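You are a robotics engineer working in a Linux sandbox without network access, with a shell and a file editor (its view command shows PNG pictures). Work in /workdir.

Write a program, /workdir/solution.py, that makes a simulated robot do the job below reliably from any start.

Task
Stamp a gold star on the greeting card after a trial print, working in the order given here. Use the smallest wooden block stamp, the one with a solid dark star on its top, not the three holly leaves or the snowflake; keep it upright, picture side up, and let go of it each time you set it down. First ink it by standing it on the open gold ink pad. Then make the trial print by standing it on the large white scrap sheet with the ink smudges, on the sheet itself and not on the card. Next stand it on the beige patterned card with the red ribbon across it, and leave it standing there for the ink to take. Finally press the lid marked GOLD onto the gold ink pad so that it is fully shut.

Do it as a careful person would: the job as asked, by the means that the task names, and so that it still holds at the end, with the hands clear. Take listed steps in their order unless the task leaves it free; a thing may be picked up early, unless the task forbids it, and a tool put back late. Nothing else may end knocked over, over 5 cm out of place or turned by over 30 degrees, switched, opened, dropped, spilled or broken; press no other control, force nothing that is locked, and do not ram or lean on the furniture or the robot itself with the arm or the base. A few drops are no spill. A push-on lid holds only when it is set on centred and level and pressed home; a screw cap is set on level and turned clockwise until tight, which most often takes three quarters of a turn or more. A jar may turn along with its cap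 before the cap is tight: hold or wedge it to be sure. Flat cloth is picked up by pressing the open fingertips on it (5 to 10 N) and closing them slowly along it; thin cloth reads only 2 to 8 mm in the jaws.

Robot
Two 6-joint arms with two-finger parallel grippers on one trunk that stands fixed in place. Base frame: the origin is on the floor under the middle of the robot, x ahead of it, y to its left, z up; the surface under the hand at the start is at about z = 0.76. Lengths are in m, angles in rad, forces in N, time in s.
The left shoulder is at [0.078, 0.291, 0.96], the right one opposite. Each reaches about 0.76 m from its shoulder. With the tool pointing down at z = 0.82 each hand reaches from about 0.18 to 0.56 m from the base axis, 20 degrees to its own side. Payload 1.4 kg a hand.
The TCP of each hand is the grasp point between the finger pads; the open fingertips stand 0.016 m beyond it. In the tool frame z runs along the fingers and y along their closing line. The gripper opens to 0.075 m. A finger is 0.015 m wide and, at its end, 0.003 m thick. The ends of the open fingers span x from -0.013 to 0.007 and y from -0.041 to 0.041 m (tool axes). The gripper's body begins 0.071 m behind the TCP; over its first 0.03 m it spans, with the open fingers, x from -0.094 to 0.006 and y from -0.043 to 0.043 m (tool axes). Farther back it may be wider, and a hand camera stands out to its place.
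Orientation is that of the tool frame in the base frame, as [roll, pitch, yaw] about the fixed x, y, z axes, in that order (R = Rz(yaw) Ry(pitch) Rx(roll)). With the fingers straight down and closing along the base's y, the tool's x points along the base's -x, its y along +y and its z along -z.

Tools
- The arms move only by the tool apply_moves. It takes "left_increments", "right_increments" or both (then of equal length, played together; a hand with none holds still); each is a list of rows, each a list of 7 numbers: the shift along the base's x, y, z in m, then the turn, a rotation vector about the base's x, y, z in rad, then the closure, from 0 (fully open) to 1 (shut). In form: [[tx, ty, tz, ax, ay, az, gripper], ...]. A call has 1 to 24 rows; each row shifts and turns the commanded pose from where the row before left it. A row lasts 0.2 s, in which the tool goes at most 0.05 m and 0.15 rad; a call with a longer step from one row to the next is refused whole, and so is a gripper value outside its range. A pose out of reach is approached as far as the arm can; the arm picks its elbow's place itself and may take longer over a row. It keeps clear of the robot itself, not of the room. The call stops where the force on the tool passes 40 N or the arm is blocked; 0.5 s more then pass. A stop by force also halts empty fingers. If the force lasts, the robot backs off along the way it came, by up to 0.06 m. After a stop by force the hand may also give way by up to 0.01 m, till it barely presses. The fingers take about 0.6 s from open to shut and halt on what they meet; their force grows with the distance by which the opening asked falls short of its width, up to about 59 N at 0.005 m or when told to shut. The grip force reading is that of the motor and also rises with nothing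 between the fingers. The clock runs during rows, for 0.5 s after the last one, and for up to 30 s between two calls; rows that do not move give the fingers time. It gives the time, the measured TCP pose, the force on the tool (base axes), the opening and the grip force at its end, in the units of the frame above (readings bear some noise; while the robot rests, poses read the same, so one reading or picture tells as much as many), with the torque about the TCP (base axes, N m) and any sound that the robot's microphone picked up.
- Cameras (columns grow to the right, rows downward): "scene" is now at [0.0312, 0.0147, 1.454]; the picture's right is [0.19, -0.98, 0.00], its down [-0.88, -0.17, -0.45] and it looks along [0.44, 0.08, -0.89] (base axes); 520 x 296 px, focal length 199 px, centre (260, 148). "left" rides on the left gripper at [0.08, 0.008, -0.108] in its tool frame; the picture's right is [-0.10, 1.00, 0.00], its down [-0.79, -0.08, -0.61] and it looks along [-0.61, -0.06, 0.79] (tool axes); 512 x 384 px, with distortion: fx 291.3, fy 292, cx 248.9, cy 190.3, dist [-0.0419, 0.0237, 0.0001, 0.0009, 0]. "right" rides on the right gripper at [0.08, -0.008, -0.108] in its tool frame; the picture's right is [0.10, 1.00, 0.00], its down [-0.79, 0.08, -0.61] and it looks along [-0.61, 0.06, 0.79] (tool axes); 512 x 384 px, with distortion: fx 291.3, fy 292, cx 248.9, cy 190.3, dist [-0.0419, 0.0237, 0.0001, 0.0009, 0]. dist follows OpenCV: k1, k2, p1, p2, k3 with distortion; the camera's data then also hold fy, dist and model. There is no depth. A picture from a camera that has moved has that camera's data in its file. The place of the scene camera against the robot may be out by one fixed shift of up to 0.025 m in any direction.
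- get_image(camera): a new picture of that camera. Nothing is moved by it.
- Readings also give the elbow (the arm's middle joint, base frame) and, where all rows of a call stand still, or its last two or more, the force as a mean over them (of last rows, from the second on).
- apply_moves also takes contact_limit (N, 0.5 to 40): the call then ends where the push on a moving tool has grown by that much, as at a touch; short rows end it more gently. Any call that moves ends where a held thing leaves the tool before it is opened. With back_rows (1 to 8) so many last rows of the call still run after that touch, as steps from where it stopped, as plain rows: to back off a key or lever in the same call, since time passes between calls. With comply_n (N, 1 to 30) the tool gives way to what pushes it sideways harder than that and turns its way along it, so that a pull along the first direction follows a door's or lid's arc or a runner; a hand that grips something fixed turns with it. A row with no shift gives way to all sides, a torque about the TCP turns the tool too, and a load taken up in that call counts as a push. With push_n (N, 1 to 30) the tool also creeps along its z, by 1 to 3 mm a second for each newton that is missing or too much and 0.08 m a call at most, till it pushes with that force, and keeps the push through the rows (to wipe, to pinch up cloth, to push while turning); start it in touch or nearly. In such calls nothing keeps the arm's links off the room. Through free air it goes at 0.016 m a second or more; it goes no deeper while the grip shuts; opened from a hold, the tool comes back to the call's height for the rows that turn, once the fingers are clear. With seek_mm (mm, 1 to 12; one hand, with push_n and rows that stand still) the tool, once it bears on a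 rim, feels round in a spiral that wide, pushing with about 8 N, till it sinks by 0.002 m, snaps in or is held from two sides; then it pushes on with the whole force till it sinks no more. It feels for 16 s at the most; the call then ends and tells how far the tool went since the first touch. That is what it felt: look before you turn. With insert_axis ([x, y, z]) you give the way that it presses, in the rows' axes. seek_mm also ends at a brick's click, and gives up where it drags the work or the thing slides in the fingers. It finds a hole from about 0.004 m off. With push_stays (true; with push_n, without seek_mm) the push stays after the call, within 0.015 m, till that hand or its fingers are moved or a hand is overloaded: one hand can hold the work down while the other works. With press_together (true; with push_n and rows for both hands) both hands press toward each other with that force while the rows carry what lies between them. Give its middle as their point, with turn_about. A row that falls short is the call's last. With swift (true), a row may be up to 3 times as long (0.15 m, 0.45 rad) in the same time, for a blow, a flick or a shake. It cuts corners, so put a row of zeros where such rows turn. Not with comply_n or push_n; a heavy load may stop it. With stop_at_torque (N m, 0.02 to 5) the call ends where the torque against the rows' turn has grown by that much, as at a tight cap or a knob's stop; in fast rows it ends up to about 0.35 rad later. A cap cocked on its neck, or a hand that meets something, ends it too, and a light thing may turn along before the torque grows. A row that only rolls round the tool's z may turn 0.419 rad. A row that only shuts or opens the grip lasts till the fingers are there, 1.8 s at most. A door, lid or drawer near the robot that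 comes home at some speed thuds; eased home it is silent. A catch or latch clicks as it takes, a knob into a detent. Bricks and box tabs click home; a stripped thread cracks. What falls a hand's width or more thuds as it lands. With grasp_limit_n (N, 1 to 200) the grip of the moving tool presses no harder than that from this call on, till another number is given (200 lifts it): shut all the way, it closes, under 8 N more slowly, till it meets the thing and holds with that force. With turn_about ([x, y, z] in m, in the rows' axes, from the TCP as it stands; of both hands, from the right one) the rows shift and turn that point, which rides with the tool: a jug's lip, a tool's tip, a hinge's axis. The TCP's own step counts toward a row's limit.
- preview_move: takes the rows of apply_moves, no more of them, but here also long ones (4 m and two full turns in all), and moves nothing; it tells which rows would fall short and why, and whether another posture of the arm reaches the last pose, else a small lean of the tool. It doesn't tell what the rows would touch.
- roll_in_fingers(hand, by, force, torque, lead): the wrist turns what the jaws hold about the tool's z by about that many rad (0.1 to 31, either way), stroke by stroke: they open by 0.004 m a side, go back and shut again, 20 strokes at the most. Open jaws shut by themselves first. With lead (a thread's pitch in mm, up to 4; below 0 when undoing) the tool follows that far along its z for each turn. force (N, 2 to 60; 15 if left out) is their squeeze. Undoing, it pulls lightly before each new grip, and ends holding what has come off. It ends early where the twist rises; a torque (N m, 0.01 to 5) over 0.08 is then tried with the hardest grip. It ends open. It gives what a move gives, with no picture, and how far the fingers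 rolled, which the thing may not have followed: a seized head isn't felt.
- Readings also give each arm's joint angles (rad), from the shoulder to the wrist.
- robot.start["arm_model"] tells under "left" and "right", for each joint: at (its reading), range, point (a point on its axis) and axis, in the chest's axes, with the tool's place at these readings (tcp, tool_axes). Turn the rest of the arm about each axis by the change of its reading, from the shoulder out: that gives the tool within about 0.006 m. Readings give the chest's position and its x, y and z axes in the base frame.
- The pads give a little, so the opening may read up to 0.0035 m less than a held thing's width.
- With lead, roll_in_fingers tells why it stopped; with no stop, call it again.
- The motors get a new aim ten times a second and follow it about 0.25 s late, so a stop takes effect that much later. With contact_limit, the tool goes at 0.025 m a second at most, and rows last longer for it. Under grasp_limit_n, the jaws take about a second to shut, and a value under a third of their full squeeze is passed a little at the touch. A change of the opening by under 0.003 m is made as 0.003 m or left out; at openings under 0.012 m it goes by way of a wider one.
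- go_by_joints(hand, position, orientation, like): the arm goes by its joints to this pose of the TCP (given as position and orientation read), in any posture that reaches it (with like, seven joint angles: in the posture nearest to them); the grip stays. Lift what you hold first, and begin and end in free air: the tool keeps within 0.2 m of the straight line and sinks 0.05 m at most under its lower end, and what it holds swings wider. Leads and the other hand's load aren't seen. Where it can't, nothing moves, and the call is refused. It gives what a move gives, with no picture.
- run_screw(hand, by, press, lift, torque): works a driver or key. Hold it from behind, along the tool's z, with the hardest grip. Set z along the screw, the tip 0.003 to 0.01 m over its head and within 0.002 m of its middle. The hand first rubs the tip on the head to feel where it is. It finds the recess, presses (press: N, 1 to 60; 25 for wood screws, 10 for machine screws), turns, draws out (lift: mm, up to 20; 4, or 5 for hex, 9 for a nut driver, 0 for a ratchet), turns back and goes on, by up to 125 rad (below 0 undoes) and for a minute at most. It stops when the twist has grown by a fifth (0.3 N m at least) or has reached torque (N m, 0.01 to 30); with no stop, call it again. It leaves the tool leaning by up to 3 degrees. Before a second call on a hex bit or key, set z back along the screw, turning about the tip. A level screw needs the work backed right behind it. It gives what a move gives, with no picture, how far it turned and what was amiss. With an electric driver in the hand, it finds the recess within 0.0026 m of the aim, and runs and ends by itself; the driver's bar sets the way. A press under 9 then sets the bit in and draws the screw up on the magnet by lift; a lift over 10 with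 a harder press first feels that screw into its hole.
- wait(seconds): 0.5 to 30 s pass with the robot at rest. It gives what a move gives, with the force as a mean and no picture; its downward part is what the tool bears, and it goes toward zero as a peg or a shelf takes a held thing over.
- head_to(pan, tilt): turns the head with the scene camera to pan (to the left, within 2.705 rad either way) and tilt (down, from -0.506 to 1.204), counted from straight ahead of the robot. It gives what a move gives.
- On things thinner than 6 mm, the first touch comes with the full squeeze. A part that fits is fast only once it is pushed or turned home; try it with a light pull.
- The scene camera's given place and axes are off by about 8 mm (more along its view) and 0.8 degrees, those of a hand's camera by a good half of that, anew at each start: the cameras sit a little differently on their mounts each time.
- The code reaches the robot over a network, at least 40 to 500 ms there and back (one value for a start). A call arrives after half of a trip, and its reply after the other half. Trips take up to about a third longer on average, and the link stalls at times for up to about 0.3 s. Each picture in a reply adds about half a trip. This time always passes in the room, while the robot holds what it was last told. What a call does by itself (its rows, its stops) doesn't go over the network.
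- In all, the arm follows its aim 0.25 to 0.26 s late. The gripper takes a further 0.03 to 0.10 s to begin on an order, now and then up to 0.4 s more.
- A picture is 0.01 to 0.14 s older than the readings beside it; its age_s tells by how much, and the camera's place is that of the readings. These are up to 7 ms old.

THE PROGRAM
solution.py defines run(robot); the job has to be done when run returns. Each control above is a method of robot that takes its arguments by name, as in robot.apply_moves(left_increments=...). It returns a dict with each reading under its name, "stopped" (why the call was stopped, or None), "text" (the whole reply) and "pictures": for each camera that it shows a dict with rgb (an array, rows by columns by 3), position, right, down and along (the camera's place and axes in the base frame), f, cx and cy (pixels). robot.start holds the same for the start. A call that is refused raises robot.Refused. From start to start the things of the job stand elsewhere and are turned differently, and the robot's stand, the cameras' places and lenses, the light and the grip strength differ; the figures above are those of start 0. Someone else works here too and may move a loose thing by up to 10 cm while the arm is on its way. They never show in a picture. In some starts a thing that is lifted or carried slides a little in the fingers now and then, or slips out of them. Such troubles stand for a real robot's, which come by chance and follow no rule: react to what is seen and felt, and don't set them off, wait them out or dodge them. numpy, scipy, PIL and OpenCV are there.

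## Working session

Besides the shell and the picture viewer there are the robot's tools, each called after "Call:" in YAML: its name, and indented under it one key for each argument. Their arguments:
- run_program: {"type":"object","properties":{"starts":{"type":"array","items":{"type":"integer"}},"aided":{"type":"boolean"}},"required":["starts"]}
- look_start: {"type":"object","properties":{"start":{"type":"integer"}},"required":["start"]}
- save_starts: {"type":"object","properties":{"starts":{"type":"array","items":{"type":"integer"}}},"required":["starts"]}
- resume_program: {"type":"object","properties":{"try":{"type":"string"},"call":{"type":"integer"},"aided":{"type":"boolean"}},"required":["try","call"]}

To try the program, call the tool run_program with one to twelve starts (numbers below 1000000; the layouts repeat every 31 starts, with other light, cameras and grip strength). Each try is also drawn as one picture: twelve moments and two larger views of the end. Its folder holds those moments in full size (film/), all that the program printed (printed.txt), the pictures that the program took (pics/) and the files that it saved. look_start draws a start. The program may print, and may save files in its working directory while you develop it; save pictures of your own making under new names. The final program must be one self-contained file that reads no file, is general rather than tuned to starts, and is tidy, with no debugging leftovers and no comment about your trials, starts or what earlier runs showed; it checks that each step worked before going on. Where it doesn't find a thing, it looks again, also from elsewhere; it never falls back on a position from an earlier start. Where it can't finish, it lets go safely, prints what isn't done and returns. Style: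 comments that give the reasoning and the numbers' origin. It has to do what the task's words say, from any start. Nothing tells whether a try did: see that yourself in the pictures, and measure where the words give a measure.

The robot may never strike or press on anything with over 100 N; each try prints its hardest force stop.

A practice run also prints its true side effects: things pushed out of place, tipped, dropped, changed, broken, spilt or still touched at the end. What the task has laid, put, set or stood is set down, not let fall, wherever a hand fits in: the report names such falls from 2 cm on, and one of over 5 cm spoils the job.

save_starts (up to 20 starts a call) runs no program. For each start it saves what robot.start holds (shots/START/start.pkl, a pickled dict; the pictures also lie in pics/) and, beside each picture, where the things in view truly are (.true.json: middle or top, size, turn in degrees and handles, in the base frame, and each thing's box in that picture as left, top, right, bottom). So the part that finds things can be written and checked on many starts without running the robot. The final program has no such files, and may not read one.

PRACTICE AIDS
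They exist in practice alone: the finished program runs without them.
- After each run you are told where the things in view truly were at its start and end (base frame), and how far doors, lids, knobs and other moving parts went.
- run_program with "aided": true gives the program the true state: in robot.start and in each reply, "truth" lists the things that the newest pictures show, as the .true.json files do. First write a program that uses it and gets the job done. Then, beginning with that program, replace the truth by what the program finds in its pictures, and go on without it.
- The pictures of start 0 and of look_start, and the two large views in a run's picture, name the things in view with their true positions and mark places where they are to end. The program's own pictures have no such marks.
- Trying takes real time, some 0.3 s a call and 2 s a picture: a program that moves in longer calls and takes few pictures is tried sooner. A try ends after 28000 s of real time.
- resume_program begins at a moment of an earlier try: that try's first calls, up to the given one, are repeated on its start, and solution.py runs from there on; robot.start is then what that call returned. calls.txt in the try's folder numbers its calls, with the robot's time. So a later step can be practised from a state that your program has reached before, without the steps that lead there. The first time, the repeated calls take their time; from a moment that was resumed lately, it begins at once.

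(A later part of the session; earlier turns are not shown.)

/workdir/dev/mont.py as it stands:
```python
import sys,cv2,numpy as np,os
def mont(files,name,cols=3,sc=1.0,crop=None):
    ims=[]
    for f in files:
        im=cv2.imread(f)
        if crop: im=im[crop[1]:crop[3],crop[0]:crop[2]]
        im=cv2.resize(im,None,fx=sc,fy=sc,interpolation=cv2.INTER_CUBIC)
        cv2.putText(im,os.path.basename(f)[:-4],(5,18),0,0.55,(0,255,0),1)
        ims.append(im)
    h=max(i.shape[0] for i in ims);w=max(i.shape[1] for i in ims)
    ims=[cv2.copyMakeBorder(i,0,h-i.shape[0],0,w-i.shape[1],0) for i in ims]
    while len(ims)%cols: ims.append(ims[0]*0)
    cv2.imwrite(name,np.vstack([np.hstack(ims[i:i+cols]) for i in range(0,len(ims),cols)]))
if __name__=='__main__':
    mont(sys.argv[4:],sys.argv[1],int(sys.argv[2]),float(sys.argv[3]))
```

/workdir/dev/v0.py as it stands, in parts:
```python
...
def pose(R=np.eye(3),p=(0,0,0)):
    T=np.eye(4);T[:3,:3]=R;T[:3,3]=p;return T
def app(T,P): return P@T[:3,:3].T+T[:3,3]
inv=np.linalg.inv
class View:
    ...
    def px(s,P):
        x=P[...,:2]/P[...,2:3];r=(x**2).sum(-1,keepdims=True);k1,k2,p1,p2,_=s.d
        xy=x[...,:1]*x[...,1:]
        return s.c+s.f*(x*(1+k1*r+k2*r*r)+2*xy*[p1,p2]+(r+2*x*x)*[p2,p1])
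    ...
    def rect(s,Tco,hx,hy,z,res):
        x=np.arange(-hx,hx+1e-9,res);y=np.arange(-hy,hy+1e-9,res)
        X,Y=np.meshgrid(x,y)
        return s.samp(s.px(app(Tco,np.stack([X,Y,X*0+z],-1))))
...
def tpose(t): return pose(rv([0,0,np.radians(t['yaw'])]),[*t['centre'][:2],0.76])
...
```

View /workdir/view/a.png

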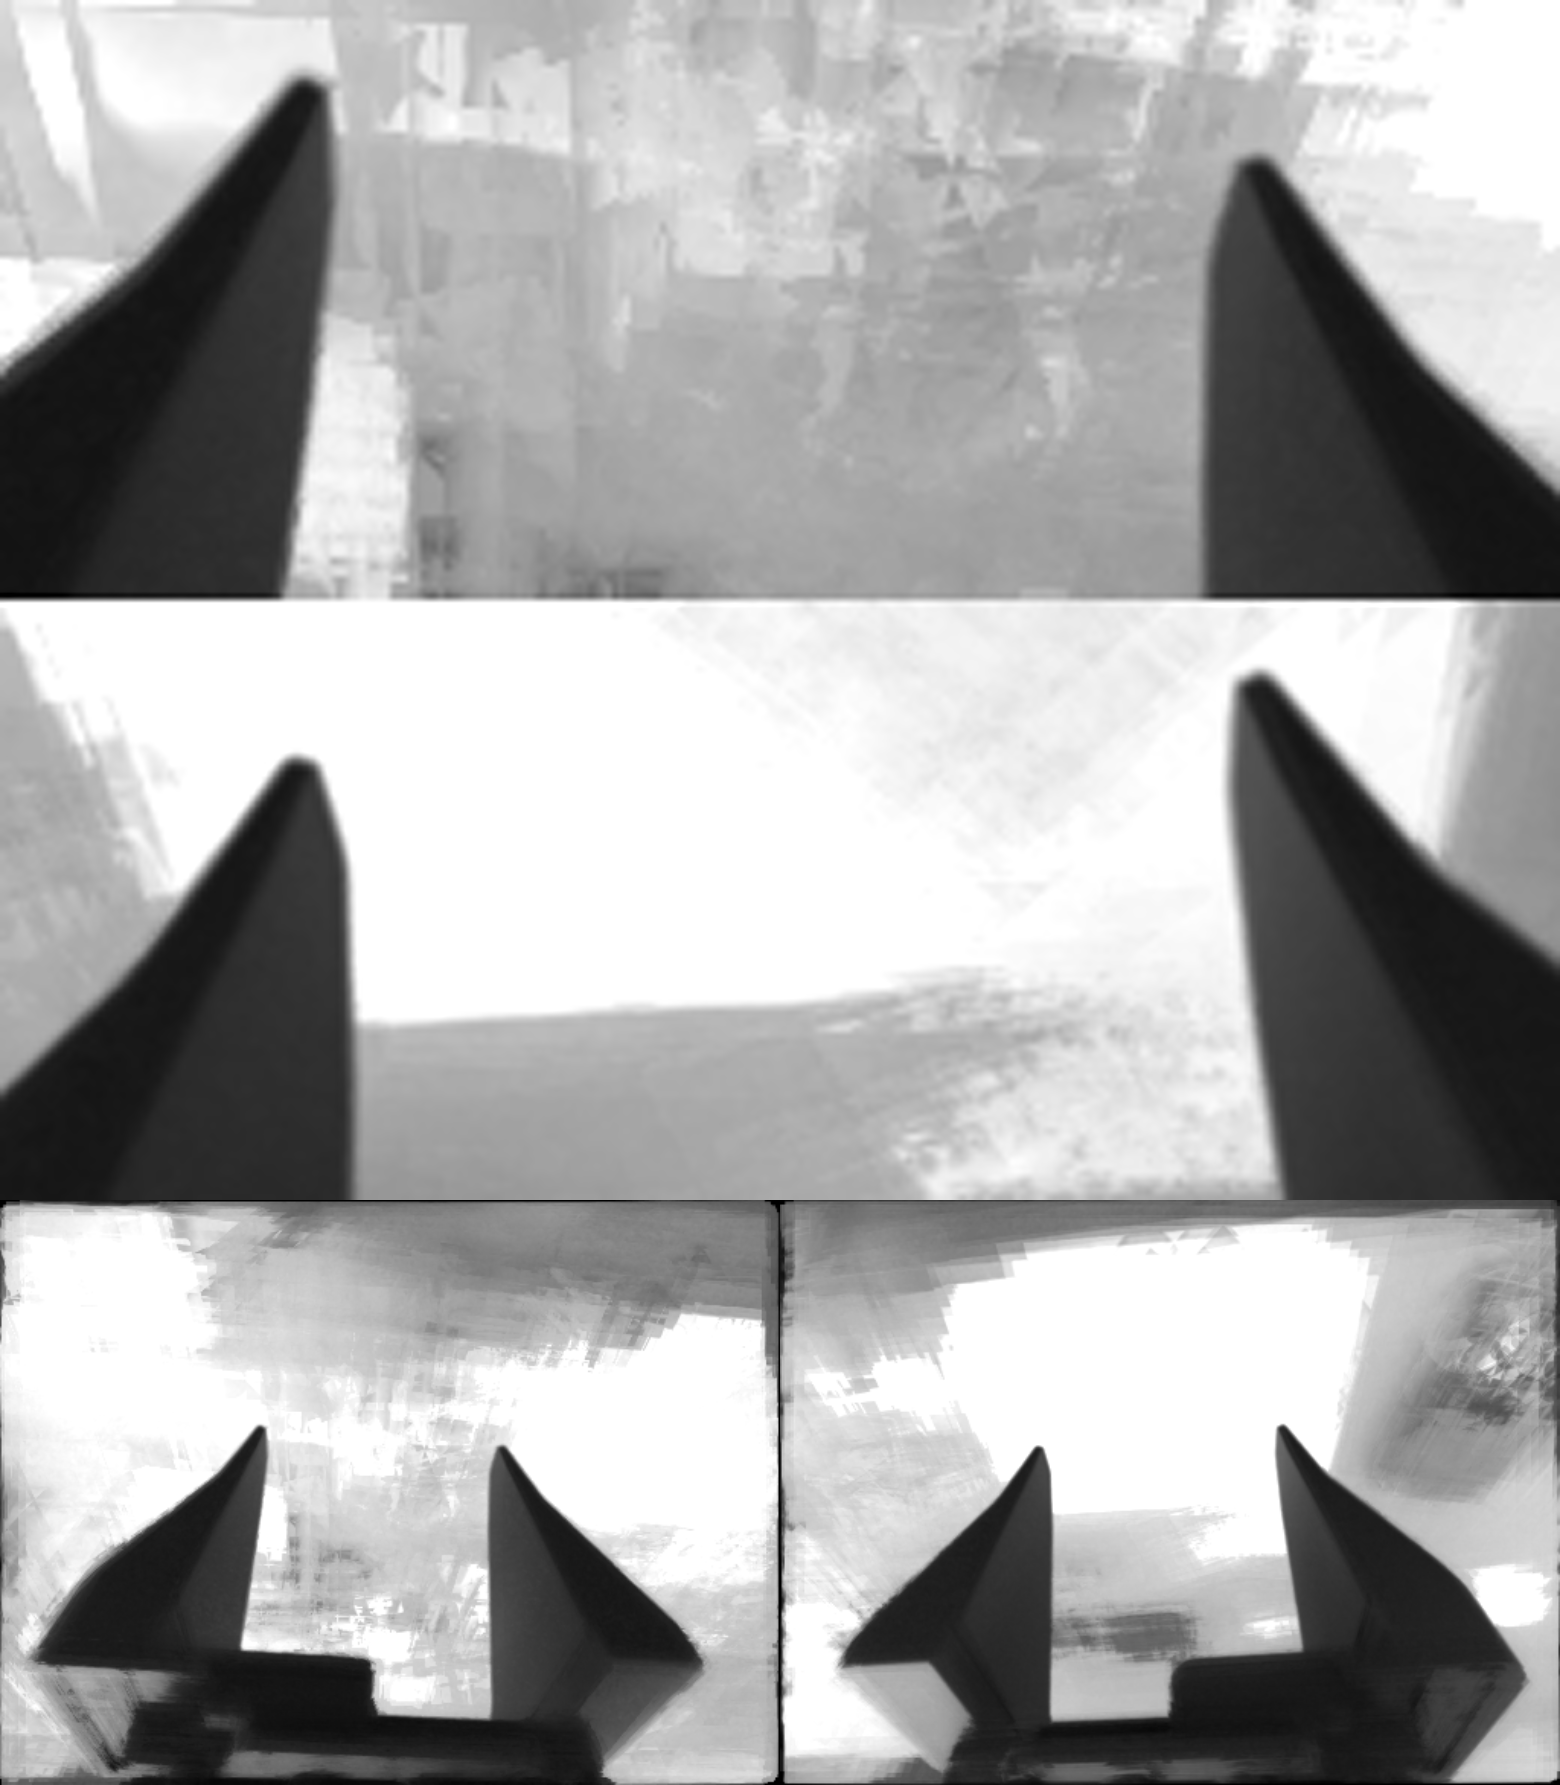

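```bash
cd /workdir; cat > /tmp/g.py <<'E'
import sys; sys.path.insert(0,'dev')
from v0 import *
from scipy.optimize import least_squares
np.set_printoptions(precision=2,suppress=True,linewidth=170)
v=View(pickle.load(open(f'shots/0/start.pkl','rb'))['pictures']['right']);sg=1
M=pose(Rot.from_matrix(np.array([[0.0972*sg,0.9953,0],[-0.7873,0.077*sg,-0.6117],[-0.6088,0.0595*sg,0.791]]).T).as_matrix(),[0.0797,-0.0078*sg,-0.1082])
def ray(u): return (v.ray([u])@M[:3,:3].T)[0]
for n,a,b in[('tipo',(168.9,146.9),(330.9,160.6)),('tipi',(174.1,147.75),(326.3,160.6)),('kink',(175.3,168),(321.4,178.3)),('inner',(166.8,234.3),(320.1,234.3)),('outer',(142.6,178.6),(356.3,195.4)),('base',(23,302),(461,305)),('inb',(160,296),(322,338)),('bulge',(66,238),(420,255))]:
    f=lambda P:np.r_[v.px(app(inv(M),P*[1,-1,1]))-a,v.px(app(inv(M),P))-b]
    r=least_squares(f,[0,0.04,0]);ra,rb=ray(a),ray(b)
    print(n,r.x*1000,r.fun,(M[:3,3]+ra*(-.0375-M[1,3])/ra[1])*1000,(M[:3,3]+rb*(.0375-M[1,3])/rb[1])*1000)
O=pickle.load(open('dev/set1.pkl','rb'));ims=[]
for s,L in O.items():
    for o in L[4:6]:
        vv=View(o['pic']);im=vv.rect(o['Tc']@tpose(o['T']['star stamp']),.022,.022,.024,.0002)
        ims.append(np.clip(im,0,255).astype(np.uint8)[::-1,:,::-1])
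a=np.vstack([np.hstack(ims[:8]),np.hstack(ims[8:])])
ims=[]
for s,L in O.items():
    o=L[-3];vv=View(o['pic']);im=vv.rect(o['Tc']@tpose(o['T']['acetate card front']),.077,.077,.001,.0007)
    ims.append(np.clip(im,0,255).astype(np.uint8)[::-1,:,::-1])
cv2.imwrite('view/a.png',np.vstack([a,np.hstack(ims)]))
import mont
E
python3 /tmp/g.py; python3 dev/mont.py view/b.png 4 0.95 runs/005_start{0,2,8,15}/pics/{005,007}_right.png 2>&1 | tail -1; ls runs/005_start0/pics | head -20 | tr '\n' ' '
```

```text
tipo [10.76 37.96  9.23] [ 0.   -0.01 -0.    0.01] [ 11.8  -37.5    7.43] [11.45 37.5   8.05]
tipi [11.35 35.27  7.84] [ 0.   -0.02 -0.    0.02] [  5.79 -37.5   17.27] [ 7.82 37.5  13.86]
kink [ 2.22 34.77  5.69] [ 0.06 -0.74 -0.06  0.76] [ -5.94 -37.5   17.  ] [-2.45 37.5  13.24]
inner [-21.3   36.51 -11.57] [ 0.37 -5.16 -0.35  5.32] [-26.77 -37.5   -9.77] [-21.54  37.5   -7.73]
outer [ 11.21  42.34 -17.06] [-0.    0.05  0.   -0.05] [ 20.82 -37.5  -29.82] [ 17.81  37.5  -25.87]
base [  7.12  60.35 -65.07] [ 0.58 -9.93 -0.54 10.85] [ 37.48 -37.5  -84.71] [ 33.03  37.5  -78.22]
inb [-26.96  31.78 -49.76] [ -0.98  16.45   0.76 -17.01] [-45.89 -37.5  -31.24] [-47.66  37.5  -46.45]
bulge [  0.79  63.78 -38.9 ] [ 0.22 -3.08 -0.2   3.31] [ 37.39 -37.5  -71.78] [ 30.36  37.5  -63.86]

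000_left.json 000_left.png 000_right.json 000_right.png 000_scene.json 000_scene.png 002_left.json 002_left.png 006_right.json 006_right.png 008_right.json 008_right.png 010_right.json 010_right.png 013_right.json 013_right.png 015_right.json 015_right.png 017_right.json 017_right.png 
```

View /workdir/view/a.png

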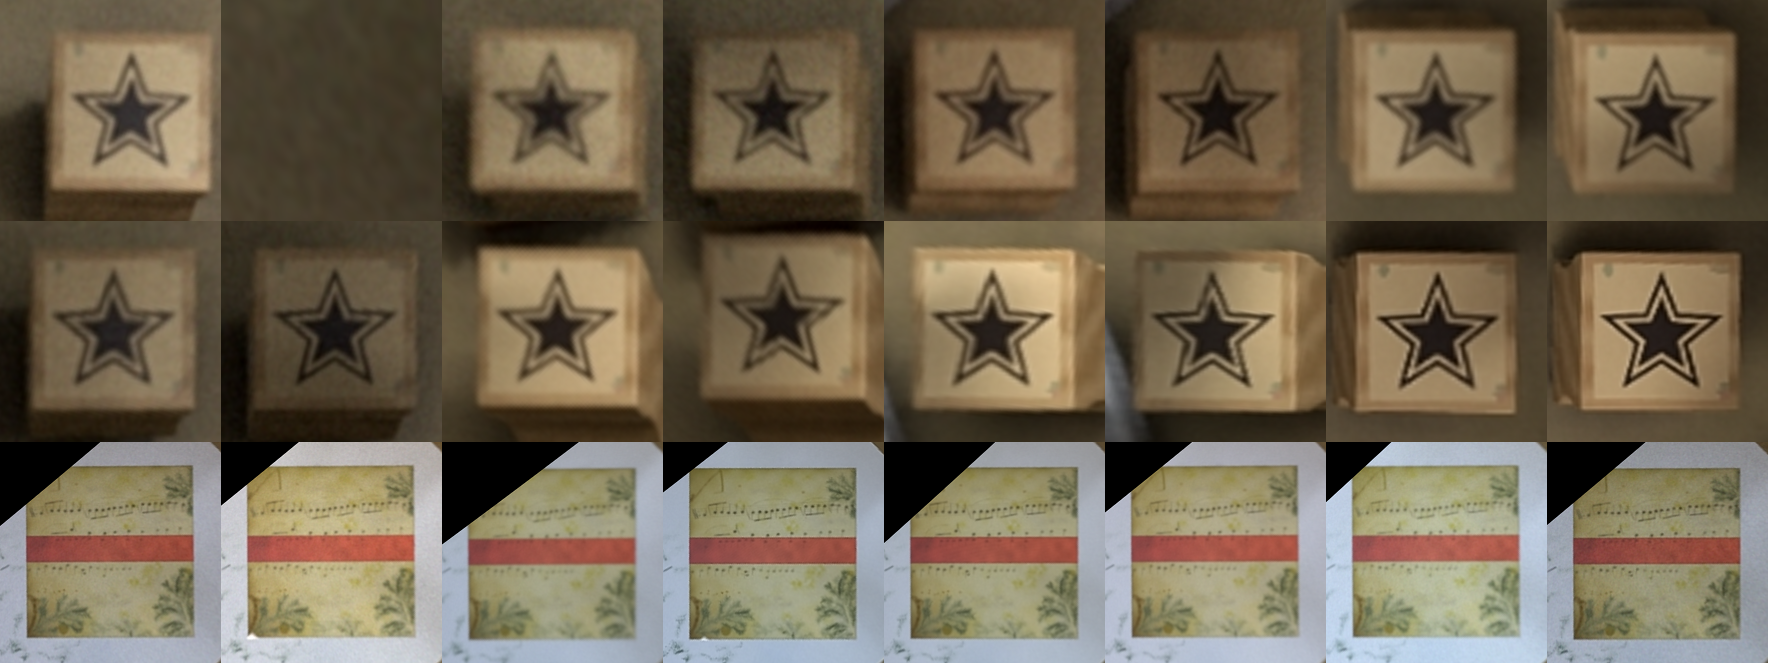

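```bash
cd /workdir; cat > dev/p1_vision.py <<'E'
"""Ink the star stamp, make a trial print, stamp the card and shut the gold ink pad.

The arms' readings are off by millimetres and degrees, so all fine work is done relative to
the hand cameras: each thing is a small model of known size that is fitted to a picture, which
gives its place and also how the hand truly stands over the table. Every step starts from a
fresh look and ends with one. Lengths are in m and angles in rad unless a name says otherwise.
"""
import cv2
import numpy as np
from scipy.spatial.transform import Rotation

TABLE_Z = 0.76  # from the task; the cameras measure the hand's height over it anew
UP = np.array([0.0, 0.0, 1.0])
inv = np.linalg.inv


# ---------------------------------------------------------------- frames

def turn(vector):
    return cv2.Rodrigues(np.array(vector, float))[0]


def turn_of(matrix):
    return Rotation.from_matrix(matrix).as_rotvec()


def frame(matrix=np.eye(3), place=(0, 0, 0)):
    pose = np.eye(4)
    pose[:3, :3], pose[:3, 3] = matrix, place
    return pose


def shift(x, y, z):
    return frame(place=(x, y, z))


def upright(place, yaw):
    return frame(turn(UP * yaw), place)


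def apply(pose, points):
    return np.asarray(points) @ pose[:3, :3].T + pose[:3, 3]


def wrap(angle, period=2 * np.pi):
    return (angle + period / 2) % period - period / 2


def yaw_of(pose):
    return np.arctan2(pose[1, 0] - pose[0, 1], pose[0, 0] + pose[1, 1])


def apart(a, b):
    """Level distance between two poses."""
    return np.linalg.norm(a[:2, 3] - b[:2, 3])


def grid(half_x, half_y, cell, z=0.0):
    """Points of a level patch, as rows (y) by columns (x) by 3."""
    x, y = np.meshgrid(*(np.arange(-round(h / cell), round(h / cell) + 1) * cell
                         for h in (half_x, half_y)))
    return np.stack([x, y, np.full_like(x, z)], -1)


# ---------------------------------------------------------------- pictures

RED, GREEN, BLUE = np.eye(3, dtype=np.float32)

# One open finger in the tool frame (x, y, z). The tip is as the task gives it, the rest is
# read off the hand pictures. First its outline near the tip, then the corners of its root.
FINGER_OUTLINE = np.array([[0.007, 0.0445, -0.0115], [0.007, 0.0403, 0.0157],
                           [0.007, 0.0375, 0.0157], [-0.004, 0.0375, 0.0157],
                           [-0.013, 0.0375, 0.0045]])
FINGER_ROOT = np.array([[0.007, 0.061, -0.036], [0.007, 0.064, -0.066], [-0.047, 0.0375, -0.04]])
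MIRROR = np.array([1, -1, 1])
FULL_OPENING = 0.075


class View:
    """A hand camera's picture with a mask of the pixels that the gripper leaves free."""

    def __init__(self, picture):
        self.rgb = cv2.GaussianBlur(picture["rgb"].astype(np.float32), (0, 0), 0.6)
        self.focal = np.array([picture["f"], picture["fy"]])
        self.centre = np.array([picture["cx"], picture["cy"]])
        self.dist = picture["dist"]
        self.free = np.zeros(self.rgb.shape[:2], np.float32)
        self.free[2:280, 2:-2] = 1  # the gripper's body fills the rows below

    def pixels(self, points):
        """Project points given in the camera's frame; the lens model is good to 55 degrees."""
        ray = np.clip(points[..., :2] / np.maximum(points[..., 2:], 1e-3), -1.5, 1.5)
        r2 = (ray ** 2).sum(-1, keepdims=True)
        k1, k2, p1, p2 = self.dist[:4]
        tangential = 2 * ray[..., :1] * ray[..., 1:] * [p1, p2] + (r2 + 2 * ray ** 2) * [p2, p1]
        return self.centre + self.focal * (ray * (1 + k1 * r2 + k2 * r2 ** 2) + tangential)

    def read(self, pixels):
        """Colours at these pixels, and whether each is in plain view."""
        pixels = pixels.astype(np.float32)
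        return (cv2.remap(self.rgb, pixels, None, cv2.INTER_CUBIC),
                cv2.remap(self.free, pixels, None, cv2.INTER_NEAREST) > 0)

    def patch(self, pose, points):
        return self.read(self.pixels(apply(pose, points)))

    def hide(self, points):
        hull = cv2.convexHull(np.round(self.pixels(points)).astype(np.int32))
        cv2.fillConvexPoly(self.free, hull, 0)
        cv2.polylines(self.free, [hull], True, 0, 4)

    def hide_fingers(self, mount, opening):
        finger = np.vstack([FINGER_OUTLINE, FINGER_ROOT]) - [0, (FULL_OPENING - opening) / 2, 0]
        for side in (finger, finger * MIRROR):
            self.hide(apply(inv(mount), side))


# ---------------------------------------------------------------- fitting a model to a picture

def improve(pose, misfit, prior, scale, steps):
    """Gauss-Newton steps on a pose; misfits well over `scale` count less (Cauchy weights)."""
    nudges = [frame(turn(d[3:]), d[:3]) for d in np.eye(6) * 1e-4]
    for _ in range(steps):
        weight = 1 / np.sqrt(1 + (misfit(pose) / scale) ** 2)
        here, *nudged = (np.r_[misfit(p) * weight, prior(p)]
                         for p in [pose] + [pose @ nudge for nudge in nudges])
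        slopes = (np.array(nudged) - here).T / 1e-4
        # The damping keeps a direction that the picture leaves open from running away.
        damping = np.diag([1 / 0.02] * 3 + [1 / 0.3] * 3) ** 2
        step = -np.linalg.solve(slopes.T @ slopes + damping, slopes.T @ here)
        pose = pose @ frame(turn(step[3:]), step[:3])
    return pose


def edge(start, end, colour, spacing=0.0025, margin=0.003):
    """Rows of (point, direction, colour) along a straight edge. The picture is higher in
    `colour` on the edge's left, as seen from the camera."""
    start, end = np.array(start, float), np.array(end, float)
    length = np.linalg.norm(end - start)
    along = np.linspace(margin, length - margin, max(2, int(length / spacing)))[:, None]
    direction = (end - start) / length
    return np.hstack([start + along * direction, np.tile(np.r_[direction, colour], (len(along), 1))])


def sides(half_x, half_y, z, x=0.0):
    """A level rectangle's sides as (start, end), anticlockwise from above."""
    corners = np.array([[x + half_x, -half_y, z], [x + half_x, half_y, z],
                        [x - half_x, half_y, z], [x - half_x, -half_y, z]])
    return [corners[[i, (i + 1) % 4]] for i in range(4)]


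def slant(side, eye):
    """Tangent of the angle under which the eye sees the wall under a side; below 0, hidden."""
    outward = np.cross(side[1] - side[0], UP)
    sight = eye - side[0]
    return sight @ outward / np.linalg.norm(outward) / sight[2]


def fit_edges(view, pose, edges, prior, reaches):
    """Move a model (pose in the camera's frame) onto the picture's edges, searching `reaches`
    pixels to either side in turn. Gives the pose, the share of the edges in view that were
    met within a pixel, and the share that is in view."""
    for reach in reaches:
        rows = edges(inv(pose)[:3, 3])
        points, colours = rows[:, :3], rows[:, 6:]
        at = view.pixels(apply(pose, points))
        along = view.pixels(apply(pose, points + 1e-4 * rows[:, 3:6])) - at
        along /= np.linalg.norm(along, axis=1, keepdims=True) + 1e-12
        left = np.c_[along[:, 1], -along[:, 0]]
        offsets = np.arange(-reach - 1, reach + 1.1, 0.5)
        line = at[:, None] + offsets[:, None] * left[:, None]
        rgb, free = zip(*(view.read(line + k * along[:, None]) for k in (-1.3, 0, 1.3)))
        profile = np.einsum("nkc,nc->nk", np.mean(rgb, 0), colours)
        free = np.all(free, 0)
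        rise = (profile[:, 2:] - profile[:, :-2]) * (free[:, 2:] & free[:, :-2])
        seen = free[:, np.abs(offsets) <= 2].all(1)
        best = np.argmax(rise[:, 1:-1], 1) + 1
        before, peak, after = (rise[np.arange(len(best)), best + k] for k in (-1, 0, 1))
        fraction = 0.5 * (before - after) / np.minimum(before - 2 * peak + after, -1e-6)
        target = at + left * (offsets[best + 1] + 0.5 * np.clip(fraction, -1, 1))[:, None]
        # A rise of 4 grey levels a pixel stands clear of the cameras' grain.
        found = seen & (peak > 4) & (peak >= np.maximum(before, after))

        def misfit(p):
            return ((view.pixels(apply(p, points)) - target) * left).sum(1) * found

        pose = improve(pose, misfit, prior, max(0.5, reach / 4), 3)
    met = found & (np.abs(misfit(pose)) < 1)
    return pose, met.sum() / max(seen.sum(), 1), seen.mean()


def standardised(values):
    return (values - values.mean()) / (values.std() + 1e-6)


def likeness(a, b):
    return float(np.mean(standardised(a) * standardised(b))) if len(a) > 20 else 0.0


def within(points, half_x, half_y, x=0.0, y=0.0):
    return (np.abs(points[..., 0] - x) < half_x) & (np.abs(points[..., 1] - y) < half_y)


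def tint(rgb, white):
    """Saturation and hue of a colour against a white in the same light. The hue is 0 for red,
    about 0.4 for brown and 0.7 for gold; glare pales a colour but leaves its hue."""
    red, green, blue = np.median(rgb, 0) / np.maximum(np.median(white, 0), 1)
    return (red - blue) / max(red, 1e-3), (green - blue) / max(red - blue, 1e-3)


# ---------------------------------------------------------------- the things

class Thing:
    """A box-like thing. Its frame has the origin in the middle of its foot, z up. Sizes are the
    things' own; the artwork on them was measured in pictures rectified to their tops."""
    cell = 0.002       # grain of the coarse search
    rim = 0.008        # width of the surroundings that belong to its look
    period = np.pi     # turn after which the drawing repeats
    colour = BLUE      # blue parts white from gold, wood and the table best

    def __init__(self):
        self.pose = None  # where it was last seen, in the base frame

    def corners(self):
        return np.array([[x * self.half[0], y * self.half[1], z * self.height]
                         for x in (-1, 1) for y in (-1, 1) for z in (0, 1)])

    def covers(self, place, margin=0.0):
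        return self.pose is not None and within(apply(inv(self.pose), place),
                                                self.half[0] + margin, self.half[1] + margin)

    def guesses(self, view, camera, foot):
        """Likely poses, best first: the picture is laid flat onto the plane of the thing's top
        and its drawing is correlated with that in steps of 9 degrees."""
        ahead = camera[:3, 2] * [1, 1, 0]
        over = camera[2, 3] - foot - self.height
        middle = camera[:3, 3] - over * UP + 0.7 * over * ahead / np.linalg.norm(ahead)
        span = 1.1 * over + self.half[0]
        plane = grid(span, span, self.cell) + middle
        rgb, free = view.patch(inv(camera), plane)
        free = free.astype(np.float32)
        image = (rgb @ self.colour - 100) * free
        reach = np.hypot(*self.half) + self.rim
        window = grid(reach, reach, self.cell)
        best, best_yaw = np.full(free.shape, -1.0), np.zeros(free.shape)

        def summed(values, kernel):
            return cv2.filter2D(values, -1, kernel.astype(np.float32), borderType=cv2.BORDER_CONSTANT)

        for yaw in np.arange(0, self.period - 0.01, np.radians(9)):
            points = window @ turn(UP * yaw)
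            mask = within(points, self.half[0] + self.rim, self.half[1] + self.rim)
            drawn = cv2.GaussianBlur(self.drawing(points), (0, 0), 1.0) * mask
            count = summed(free, mask) + 1e-3
            image_sum, drawn_sum = summed(image, mask), summed(free, drawn)
            spread = (np.maximum(summed(image ** 2, mask) - image_sum ** 2 / count, 9 * count)
                      * np.maximum(summed(free, drawn ** 2) - drawn_sum ** 2 / count, 1e-3 * count))
            score = (summed(image, drawn) - image_sum * drawn_sum / count) / np.sqrt(spread)
            score[count < 0.6 * mask.sum()] = -1
            best_yaw[score > best] = yaw
            best = np.maximum(best, score)
        for _ in range(4):
            row, column = np.unravel_index(np.argmax(best), best.shape)
            if best[row, column] < 0.45:
                return
            yield upright([*plane[row, column, :2], foot], best_yaw[row, column])
            cv2.circle(best, (int(column), int(row)), int(min(self.half) / self.cell), -1, -1)

    def fit(self, view, pose, prior):
        """The pose that the picture gives near this one, or None if it isn't this thing."""
        pose, met, seen = fit_edges(view, pose, self.edges, prior, (14, 9, 6, 4, 2.5, 2))
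        self.quality = (met, seen)
        if met < 0.7 or seen < 0.45:
            return None
        points = grid(*self.half, 0.001, self.height)
        rgb, free = view.patch(pose, points)
        return pose if self.shows(points[free], rgb[free]) else None


class Lid(Thing):
    name = "the GOLD lid"
    half, height = (0.048, 0.034), 0.012
    period = 2 * np.pi
    band = (0.011, 0.028, -0.031)  # half sizes and middle of the label's gold band
    dot = 0.006                    # radius of the white dot in that band

    def from_dot(self, points):
        return np.hypot(points[..., 0] - self.band[2], points[..., 1])

    def drawing(self, points):
        gold = within(points, *self.band) & (self.from_dot(points) > self.dot)
        lettering = within(points, 0.026, 0.006, 0.011, 0.0055)
        return np.select([gold, lettering, within(points, *self.half)], [0.1, 0.6, 1.0], 0.3)

    def edges(self, eye):
        rows = [edge(*side, -BLUE) for side in sides(*self.band[:2], self.height, self.band[2])]
        # Where a grey wall shows beside the top, neither of its two edges is dependable.
        rows += [edge(*side, BLUE) for side in sides(*self.half, self.height) if slant(side, eye) < 0.03]
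        for angle in np.linspace(0, 2 * np.pi, 12, endpoint=False):
            c, s = np.cos(angle), np.sin(angle)
            rows.append([[self.band[2] + self.dot * c, self.dot * s, self.height, -s, c, 0, *BLUE]])
        return np.vstack(rows)

    def shows(self, points, rgb):
        """The RED and BROWN lids bear the same label: the band's hue tells them apart."""
        gold = within(points, 0.009, 0.026, self.band[2]) & (self.from_dot(points) > 0.008)
        white = self.from_dot(points) < 0.004
        if gold.sum() < 100 or white.sum() < 10:
            return False
        saturation, hue = tint(rgb[gold], rgb[white])
        self.quality += (saturation, hue)
        return saturation > 0.06 and 0.54 < hue < 0.95


class Pad(Thing):
    name = "the gold ink pad"
    half, height = (0.048, 0.034), 0.0155
    ledge, lip = 0.007, 0.012   # heights of the base, where the lid seats, and of the lip inside it
    sponge = (0.040, 0.026)

    def drawing(self, points):
        return np.select([within(points, *self.sponge), within(points, *self.half)], [0.0, 1.0], 0.3)

    def edges(self, eye):
        """Outlines of the sponge and the white base: a wall's foot if it is seen, else its top."""
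        rows = []
        for inner, outer in zip(sides(*self.sponge, self.height - 0.0004), sides(*self.half, self.ledge)):
            if slant(inner, eye) > 0:
                inner[:, 2] = self.lip
            if slant(outer, eye) > 0:
                outer[:, 2] = 0.0005
            # Seen flatter than this, the sponge hides all but a hair of the white behind it.
            if slant(inner, eye) > -0.65:
                rows += [edge(*inner, RED * 0.6 - BLUE * 1.2), edge(*outer, BLUE, 0.004, 0.005)]
        return np.vstack(rows)

    def shows(self, points, rgb):
        """A gold sponge all over, unlike the blue and green pads."""
        ink = within(points, 0.036, 0.022)
        rim = ~within(points, 0.042, 0.028)
        if ink.sum() < 300 or rim.sum() < 100:
            return False
        blue = rgb[rim] @ BLUE
        saturation, hue = tint(rgb[ink], rgb[rim][blue >= np.median(blue)])
        self.quality += (saturation, hue)
        return saturation > 0.2 and 0.4 < hue < 0.95


class Card(Thing):
    name = "the card"
    half, height = (0.059, 0.061), 0.001
    colour = RED - GREEN  # only its ribbon is red
    ribbon = 0.0095       # half width; it runs along x through the middle

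    def drawing(self, points):
        return within(points, self.half[0], self.ribbon).astype(float)

    def edges(self, eye):
        return np.vstack([edge(*side, -BLUE, 0.004) for side in sides(*self.half, self.height)])

    def shows(self, points, rgb):
        score = likeness(rgb @ self.colour, self.drawing(points))
        self.quality += (score,)
        return score > 0.6


class Stamp(Thing):
    name = "the star stamp"
    half, height = (0.016, 0.016), 0.024
    cell, rim = 0.001, -0.003  # only the picture on it looks the same on any ground
    period = 2 * np.pi / 5
    colour = RED
    star_y = -0.001            # the star's middle lies this far off the block's

    def drawing(self, points):
        """A solid star with an outline round it, on pale paper."""
        x, y = points[..., 0], points[..., 1] - self.star_y
        angle = np.abs(wrap(np.arctan2(x, y), 2 * np.pi / 5))
        # The radius of the points of the star on whose edge this place lies.
        size = np.hypot(x, y) * (np.cos(angle) + 2.42 * np.sin(angle))
        return 1.0 - ((size < 0.0082) | ((size > 0.0108) & (size < 0.0133)))

    def edges(self, eye):
        return np.vstack([edge(*side, RED, 0.002, 0.002) for side in sides(*self.half, self.height)])

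    def squareness(self, view, pose):
        """How plainly the block's square outline shows in this pose, on any ground."""
        rows = self.edges(None)
        outward = np.cross(rows[:, 3:6], UP)
        rgb, free = view.patch(pose, rows[:, None, :3] + outward[:, None] * [[-0.0035], [-0.001], [0.0012]])
        steps = np.diff(np.log(np.maximum(rgb, 1) + 10), axis=1)
        return np.mean(np.minimum(np.linalg.norm(steps, axis=2), 0.35).sum(1)[free.all(1)])

    def fit(self, view, pose, prior):
        """The star is too fine for edges, so its picture is matched as a whole, coarse to fine."""
        cell = 0.0004
        points = grid(0.013, 0.013, cell, self.height)
        pixel = np.linalg.norm(pose[:3, 3]) / view.focal[0]
        sharp = self.drawing(points)

        def match(pose, blur):
            free = view.patch(pose, points)[1]
            if free.mean() < 0.7:
                return pose, 0.0

            def detail(image, sigma):
                # Taking out the wide blur takes out shadows.
                image = np.where(free, image, image[free].mean())
                return standardised((cv2.GaussianBlur(image, (0, 0), sigma / cell)
                                     - cv2.GaussianBlur(image, (0, 0), 0.005 / cell))[free])

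            drawn = detail(sharp, np.hypot(blur, 0.95 * pixel))

            def misfit(p):
                return (detail(view.patch(p, points)[0] @ self.colour, blur) - drawn) * cell / pixel

            pose = improve(pose, misfit, prior, 2 * cell / pixel, 4)
            return pose, 1 - np.mean((misfit(pose) * pixel / cell) ** 2) / 2

        for blur in (0.002, 0.001, 0.0002):
            pose, score = match(pose, blur)
        self.quality = (score,)
        if score < 0.75:
            return None
        # The star fits five ways; the block's outline tells which is meant.
        star = shift(0, self.star_y, 0)
        ways = [pose @ star @ upright((0, 0, 0), k * self.period) @ inv(star) for k in range(5)]
        self.ways = [self.squareness(view, way) for way in ways]
        pose, score = match(max(ways, key=lambda way: self.squareness(view, way)), 0.0002)
        self.quality = (score,)
        return pose if score > 0.85 else None


def find_mount(views, nominal):
    """The camera's true place on the gripper (it is some mm and half a degree off the given
    one), from the outlines of the open fingertips. The fingers are dark in every picture, so
    the brightest of several pictures shows them against a light ground. None if they don't show."""
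    view = views[0]
    view.rgb = np.max([v.rgb for v in views], 0)
    darker = -np.ones(3) / 3
    outlines = (FINGER_OUTLINE, (FINGER_OUTLINE * MIRROR)[::-1])
    rows = np.vstack([edge(b, a, darker, 0.0007, 0.0007)
                      for outline in outlines for a, b in zip(outline, outline[1:])])

    def prior(pose):
        off = inv(nominal) @ inv(pose)
        return np.r_[off[:3, 3] / 0.005, turn_of(off[:3, :3]) / 0.003]

    fits = [fit_edges(view, shift(x, y, 0) @ inv(nominal), lambda eye: rows, prior, (14, 8, 4, 2, 2))
            for x in (-0.004, 0, 0.004) for y in (-0.004, 0, 0.004)]
    pose, met, _ = max(fits, key=lambda fit: fit[1])
    find_mount.met = met
    return inv(pose) if met > 0.7 else None
E
cat > dev/t_mount.py <<'E'
import sys,pickle,time; sys.path.insert(0,'dev')
from p1_vision import *
np.set_printoptions(precision=2,suppress=True,linewidth=170)
def nominal(d,h):
    p=d['pictures'][h];T=frame(Rotation.from_euler('xyz',d[h+'_orientation']).as_matrix(),d[h+'_position'])
    return inv(T)@frame(Rotation.from_matrix(np.c_[p['right'],p['down'],p['along']]).as_matrix(),p['position'])
if __name__=='__main__':
  ims=[];A=[]
  for s in range(31):
    d=pickle.load(open(f'shots/{s}/start.pkl','rb'));o=[]
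    for h in['right','left']:
        N=nominal(d,h);v=View(d['pictures'][h]);t=time.time();M=find_mount([v],N)
        o.append((round(find_mount.met,2),None if M is None else (M[:3,3]-N[:3,3])*1000))
        if M is not None: A.append((M[:3,3]-N[:3,3])*1000)
        if M is not None and s<4:
            im=cv2.resize(np.clip(v.rgb[120:220,130:370,::-1]*1.5,0,255).astype(np.uint8),None,fx=4,fy=4,interpolation=cv2.INTER_CUBIC)
            for f in(FINGER_OUTLINE,FINGER_OUTLINE*MIRROR):
                cv2.polylines(im,[np.round(((v.pixels(apply(inv(M),f))-[130,120]+.5)*4-.5)).astype(np.int32)],False,(0,255,0))
            ims.append(im)
    print(s,o)
  print(np.mean(A,0),np.std(A,0),time.time()-t)
  if len(ims)%2: ims.append(ims[0])
  cv2.imwrite('view/a.png',np.vstack([np.hstack(ims[i:i+2]) for i in range(0,len(ims),2)]))
E
python3 dev/t_mount.py | tail -14
```

```text
18 [(np.float64(0.31), None), (np.float64(0.16), None)]
19 [(np.float64(0.35), None), (np.float64(0.24), None)]
20 [(np.float64(0.38), None), (np.float64(0.24), None)]
21 [(np.float64(0.27), None), (np.float64(0.3), None)]
22 [(np.float64(0.35), None), (np.float64(0.38), None)]
23 [(np.float64(0.27), None), (np.float64(0.2), None)]
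24 [(np.float64(0.39), None), (np.float64(0.27), None)]
25 [(np.float64(0.27), None), (np.float64(0.22), None)]
26 [(np.float64(0.39), None), (np.float64(0.26), None)]
27 [(np.float64(0.21), None), (np.float64(0.22), None)]
28 [(np.float64(0.22), None), (np.float64(0.25), None)]
29 [(np.float64(0.31), None), (np.float64(0.31), None)]
30 [(np.float64(0.37), None), (np.float64(0.15), None)]
nan nan 0.8587653636932373
numpy/_core/fromnumeric.py:3860: RuntimeWarning: Mean of empty slice.
  return _methods._mean(a, axis=axis, dtype=dtype,
numpy/_core/_methods.py:144: RuntimeWarning: invalid value encountered in scalar divide
  ret = ret.dtype.type(ret / rcount)
numpy/_core/_methods.py:222: RuntimeWarning: Degrees of freedom <= 0 for slice
  ret = _var(a, axis=axis, dtype=dtype, out=out, ddof=ddof,
numpy/_core/_methods.py:180: RuntimeWarning: invalid value encountered in divide
  arrmean = um.true_divide(arrmean, div, out=arrmean,
numpy/_core/_methods.py:214: RuntimeWarning: invalid value encountered in scalar divide
  ret = ret.dtype.type(ret / rcount)
Traceback (most recent call last):
  File "/workdir/dev/t_mount.py", line 23, in <module>
    cv2.imwrite('view/a.png',np.vstack([np.hstack(ims[i:i+2]) for i in range(0,len(ims),2)]))
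                             ~~~~~~~~~^^^^^^^^^^^^^^^^^^^^^^^^^^^^^^^^^^^^^^^^^^^^^^^^^^^^^^
ValueError: need at least one array to concatenate
```

```bash
cd /workdir; sed -i 's/edge(b, a, darker/edge(a, b, darker/' dev/p1_vision.py; sed -i 's/round(find_mount.met,2)/float(round(find_mount.met,2))/' dev/t_mount.py; python3 dev/t_mount.py | sed 's/array//g'| tail -32
```

```text
0 [(1.0, ([ 2.  , -0.76,  0.98])), (0.96, ([-4.8 , -0.56,  0.98]))]
1 [(0.95, ([ 7.1 , -3.16,  0.31])), (0.99, ([4.92, 2.62, 2.59]))]
2 [(1.0, ([ 5.79,  2.1 , -1.62])), (1.0, ([-3.04,  0.66,  2.36]))]
3 [(1.0, ([-0.83, -1.08, -1.79])), (0.96, ([-6.09,  2.93,  5.25]))]
4 [(0.99, ([-3.22, -0.75, -1.94])), (0.99, ([5.28, 4.69, 6.47]))]
5 [(0.94, ([ 6.74,  2.68, -3.61])), (0.98, ([-7.43, -6.05,  3.09]))]
6 [(1.0, ([ 2.5 , -2.19, -5.37])), (0.86, ([ 2.06, -1.24,  3.69]))]
7 [(0.95, ([-2.67, -0.68,  6.25])), (0.85, ([-5.87, -4.72, 12.16]))]
8 [(1.0, ([ 3.25,  0.96, -0.34])), (0.94, ([ 0.83, -1.24,  3.52]))]
9 [(0.96, ([-5.32, -2.73,  1.51])), (0.96, ([ 3.15,  0.24, -2.12]))]
10 [(0.99, ([ 0.16, -1.29, -3.33])), (1.0, ([-0.38,  0.82,  1.32]))]
11 [(0.97, ([-1.06,  0.47,  6.43])), (0.99, ([ 1.24,  1.89, -8.72]))]
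12 [(0.96, ([2.21, 0.07, 2.88])), (0.99, ([  0.65,   2.92, -10.63]))]
13 [(0.97, ([-1.27, -3.64,  2.44])), (0.94, ([-5.87, -2.16,  5.88]))]
14 [(0.92, ([-3.71,  0.74,  0.48])), (0.99, ([ 0.17, -1.84, -1.  ]))]
15 [(0.99, ([-0.65, -1.47,  2.21])), (1.0, ([-1.27,  0.78,  1.26]))]
16 [(1.0, ([ 1.9 ,  2.44, -5.2 ])), (0.99, ([-1.65,  2.8 , -3.01]))]
17 [(0.96, ([ 0.77, -4.64, -2.34])), (0.99, ([-7.38, -0.56,  4.  ]))]
18 [(0.92, ([ 2.36, -0.83, -6.21])), (0.99, ([-0.07, -3.16, -2.69]))]
19 [(0.95, ([-8.76,  1.34,  4.85])), (0.99, ([-2.16,  2.27,  3.23]))]
20 [(0.94, ([1.26, 1.45, 9.2 ])), (0.97, ([-0.34, -5.67,  4.7 ]))]
21 [(0.99, ([ 1.15, -4.44, -0.45])), (0.99, ([-2.15,  0.02,  9.56]))]
22 [(0.98, ([-1.14,  4.57,  1.66])), (0.97, ([-2.39, -0.39,  1.44]))]
23 [(0.94, ([-1.12, -3.96,  0.23])), (0.99, ([ 3.58, -1.13, -7.18]))]
24 [(0.99, ([-3.78, -0.53, -2.1 ])), (0.99, ([-3.48, -4.46, 10.19]))]
25 [(0.97, ([ 1.43, -0.69, -6.59])), (0.99, ([0.76, 2.42, 8.13]))]
26 [(0.97, ([ 1.18, -3.51, -2.7 ])), (0.99, ([ 3.03, -2.59, -4.62]))]
27 [(0.96, ([-2.09,  4.11,  7.53])), (0.96, ([ 3.98,  4.4 , -0.23]))]
28 [(0.97, ([-2.66, -2.4 ,  3.92])), (1.0, ([-3.54, -2.87, -5.38]))]
29 [(0.93, ([-1.47,  2.73, -6.84])), (0.88, ([ 6.75, -1.27, -6.24]))]
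30 [(0.95, ([ 2.48,  3.38, -3.08])), (0.96, ([ 6.75, -2.  ,  1.52]))]
[-0.2  -0.39  0.59] [3.67 2.64 4.89] 0.9203364849090576
```

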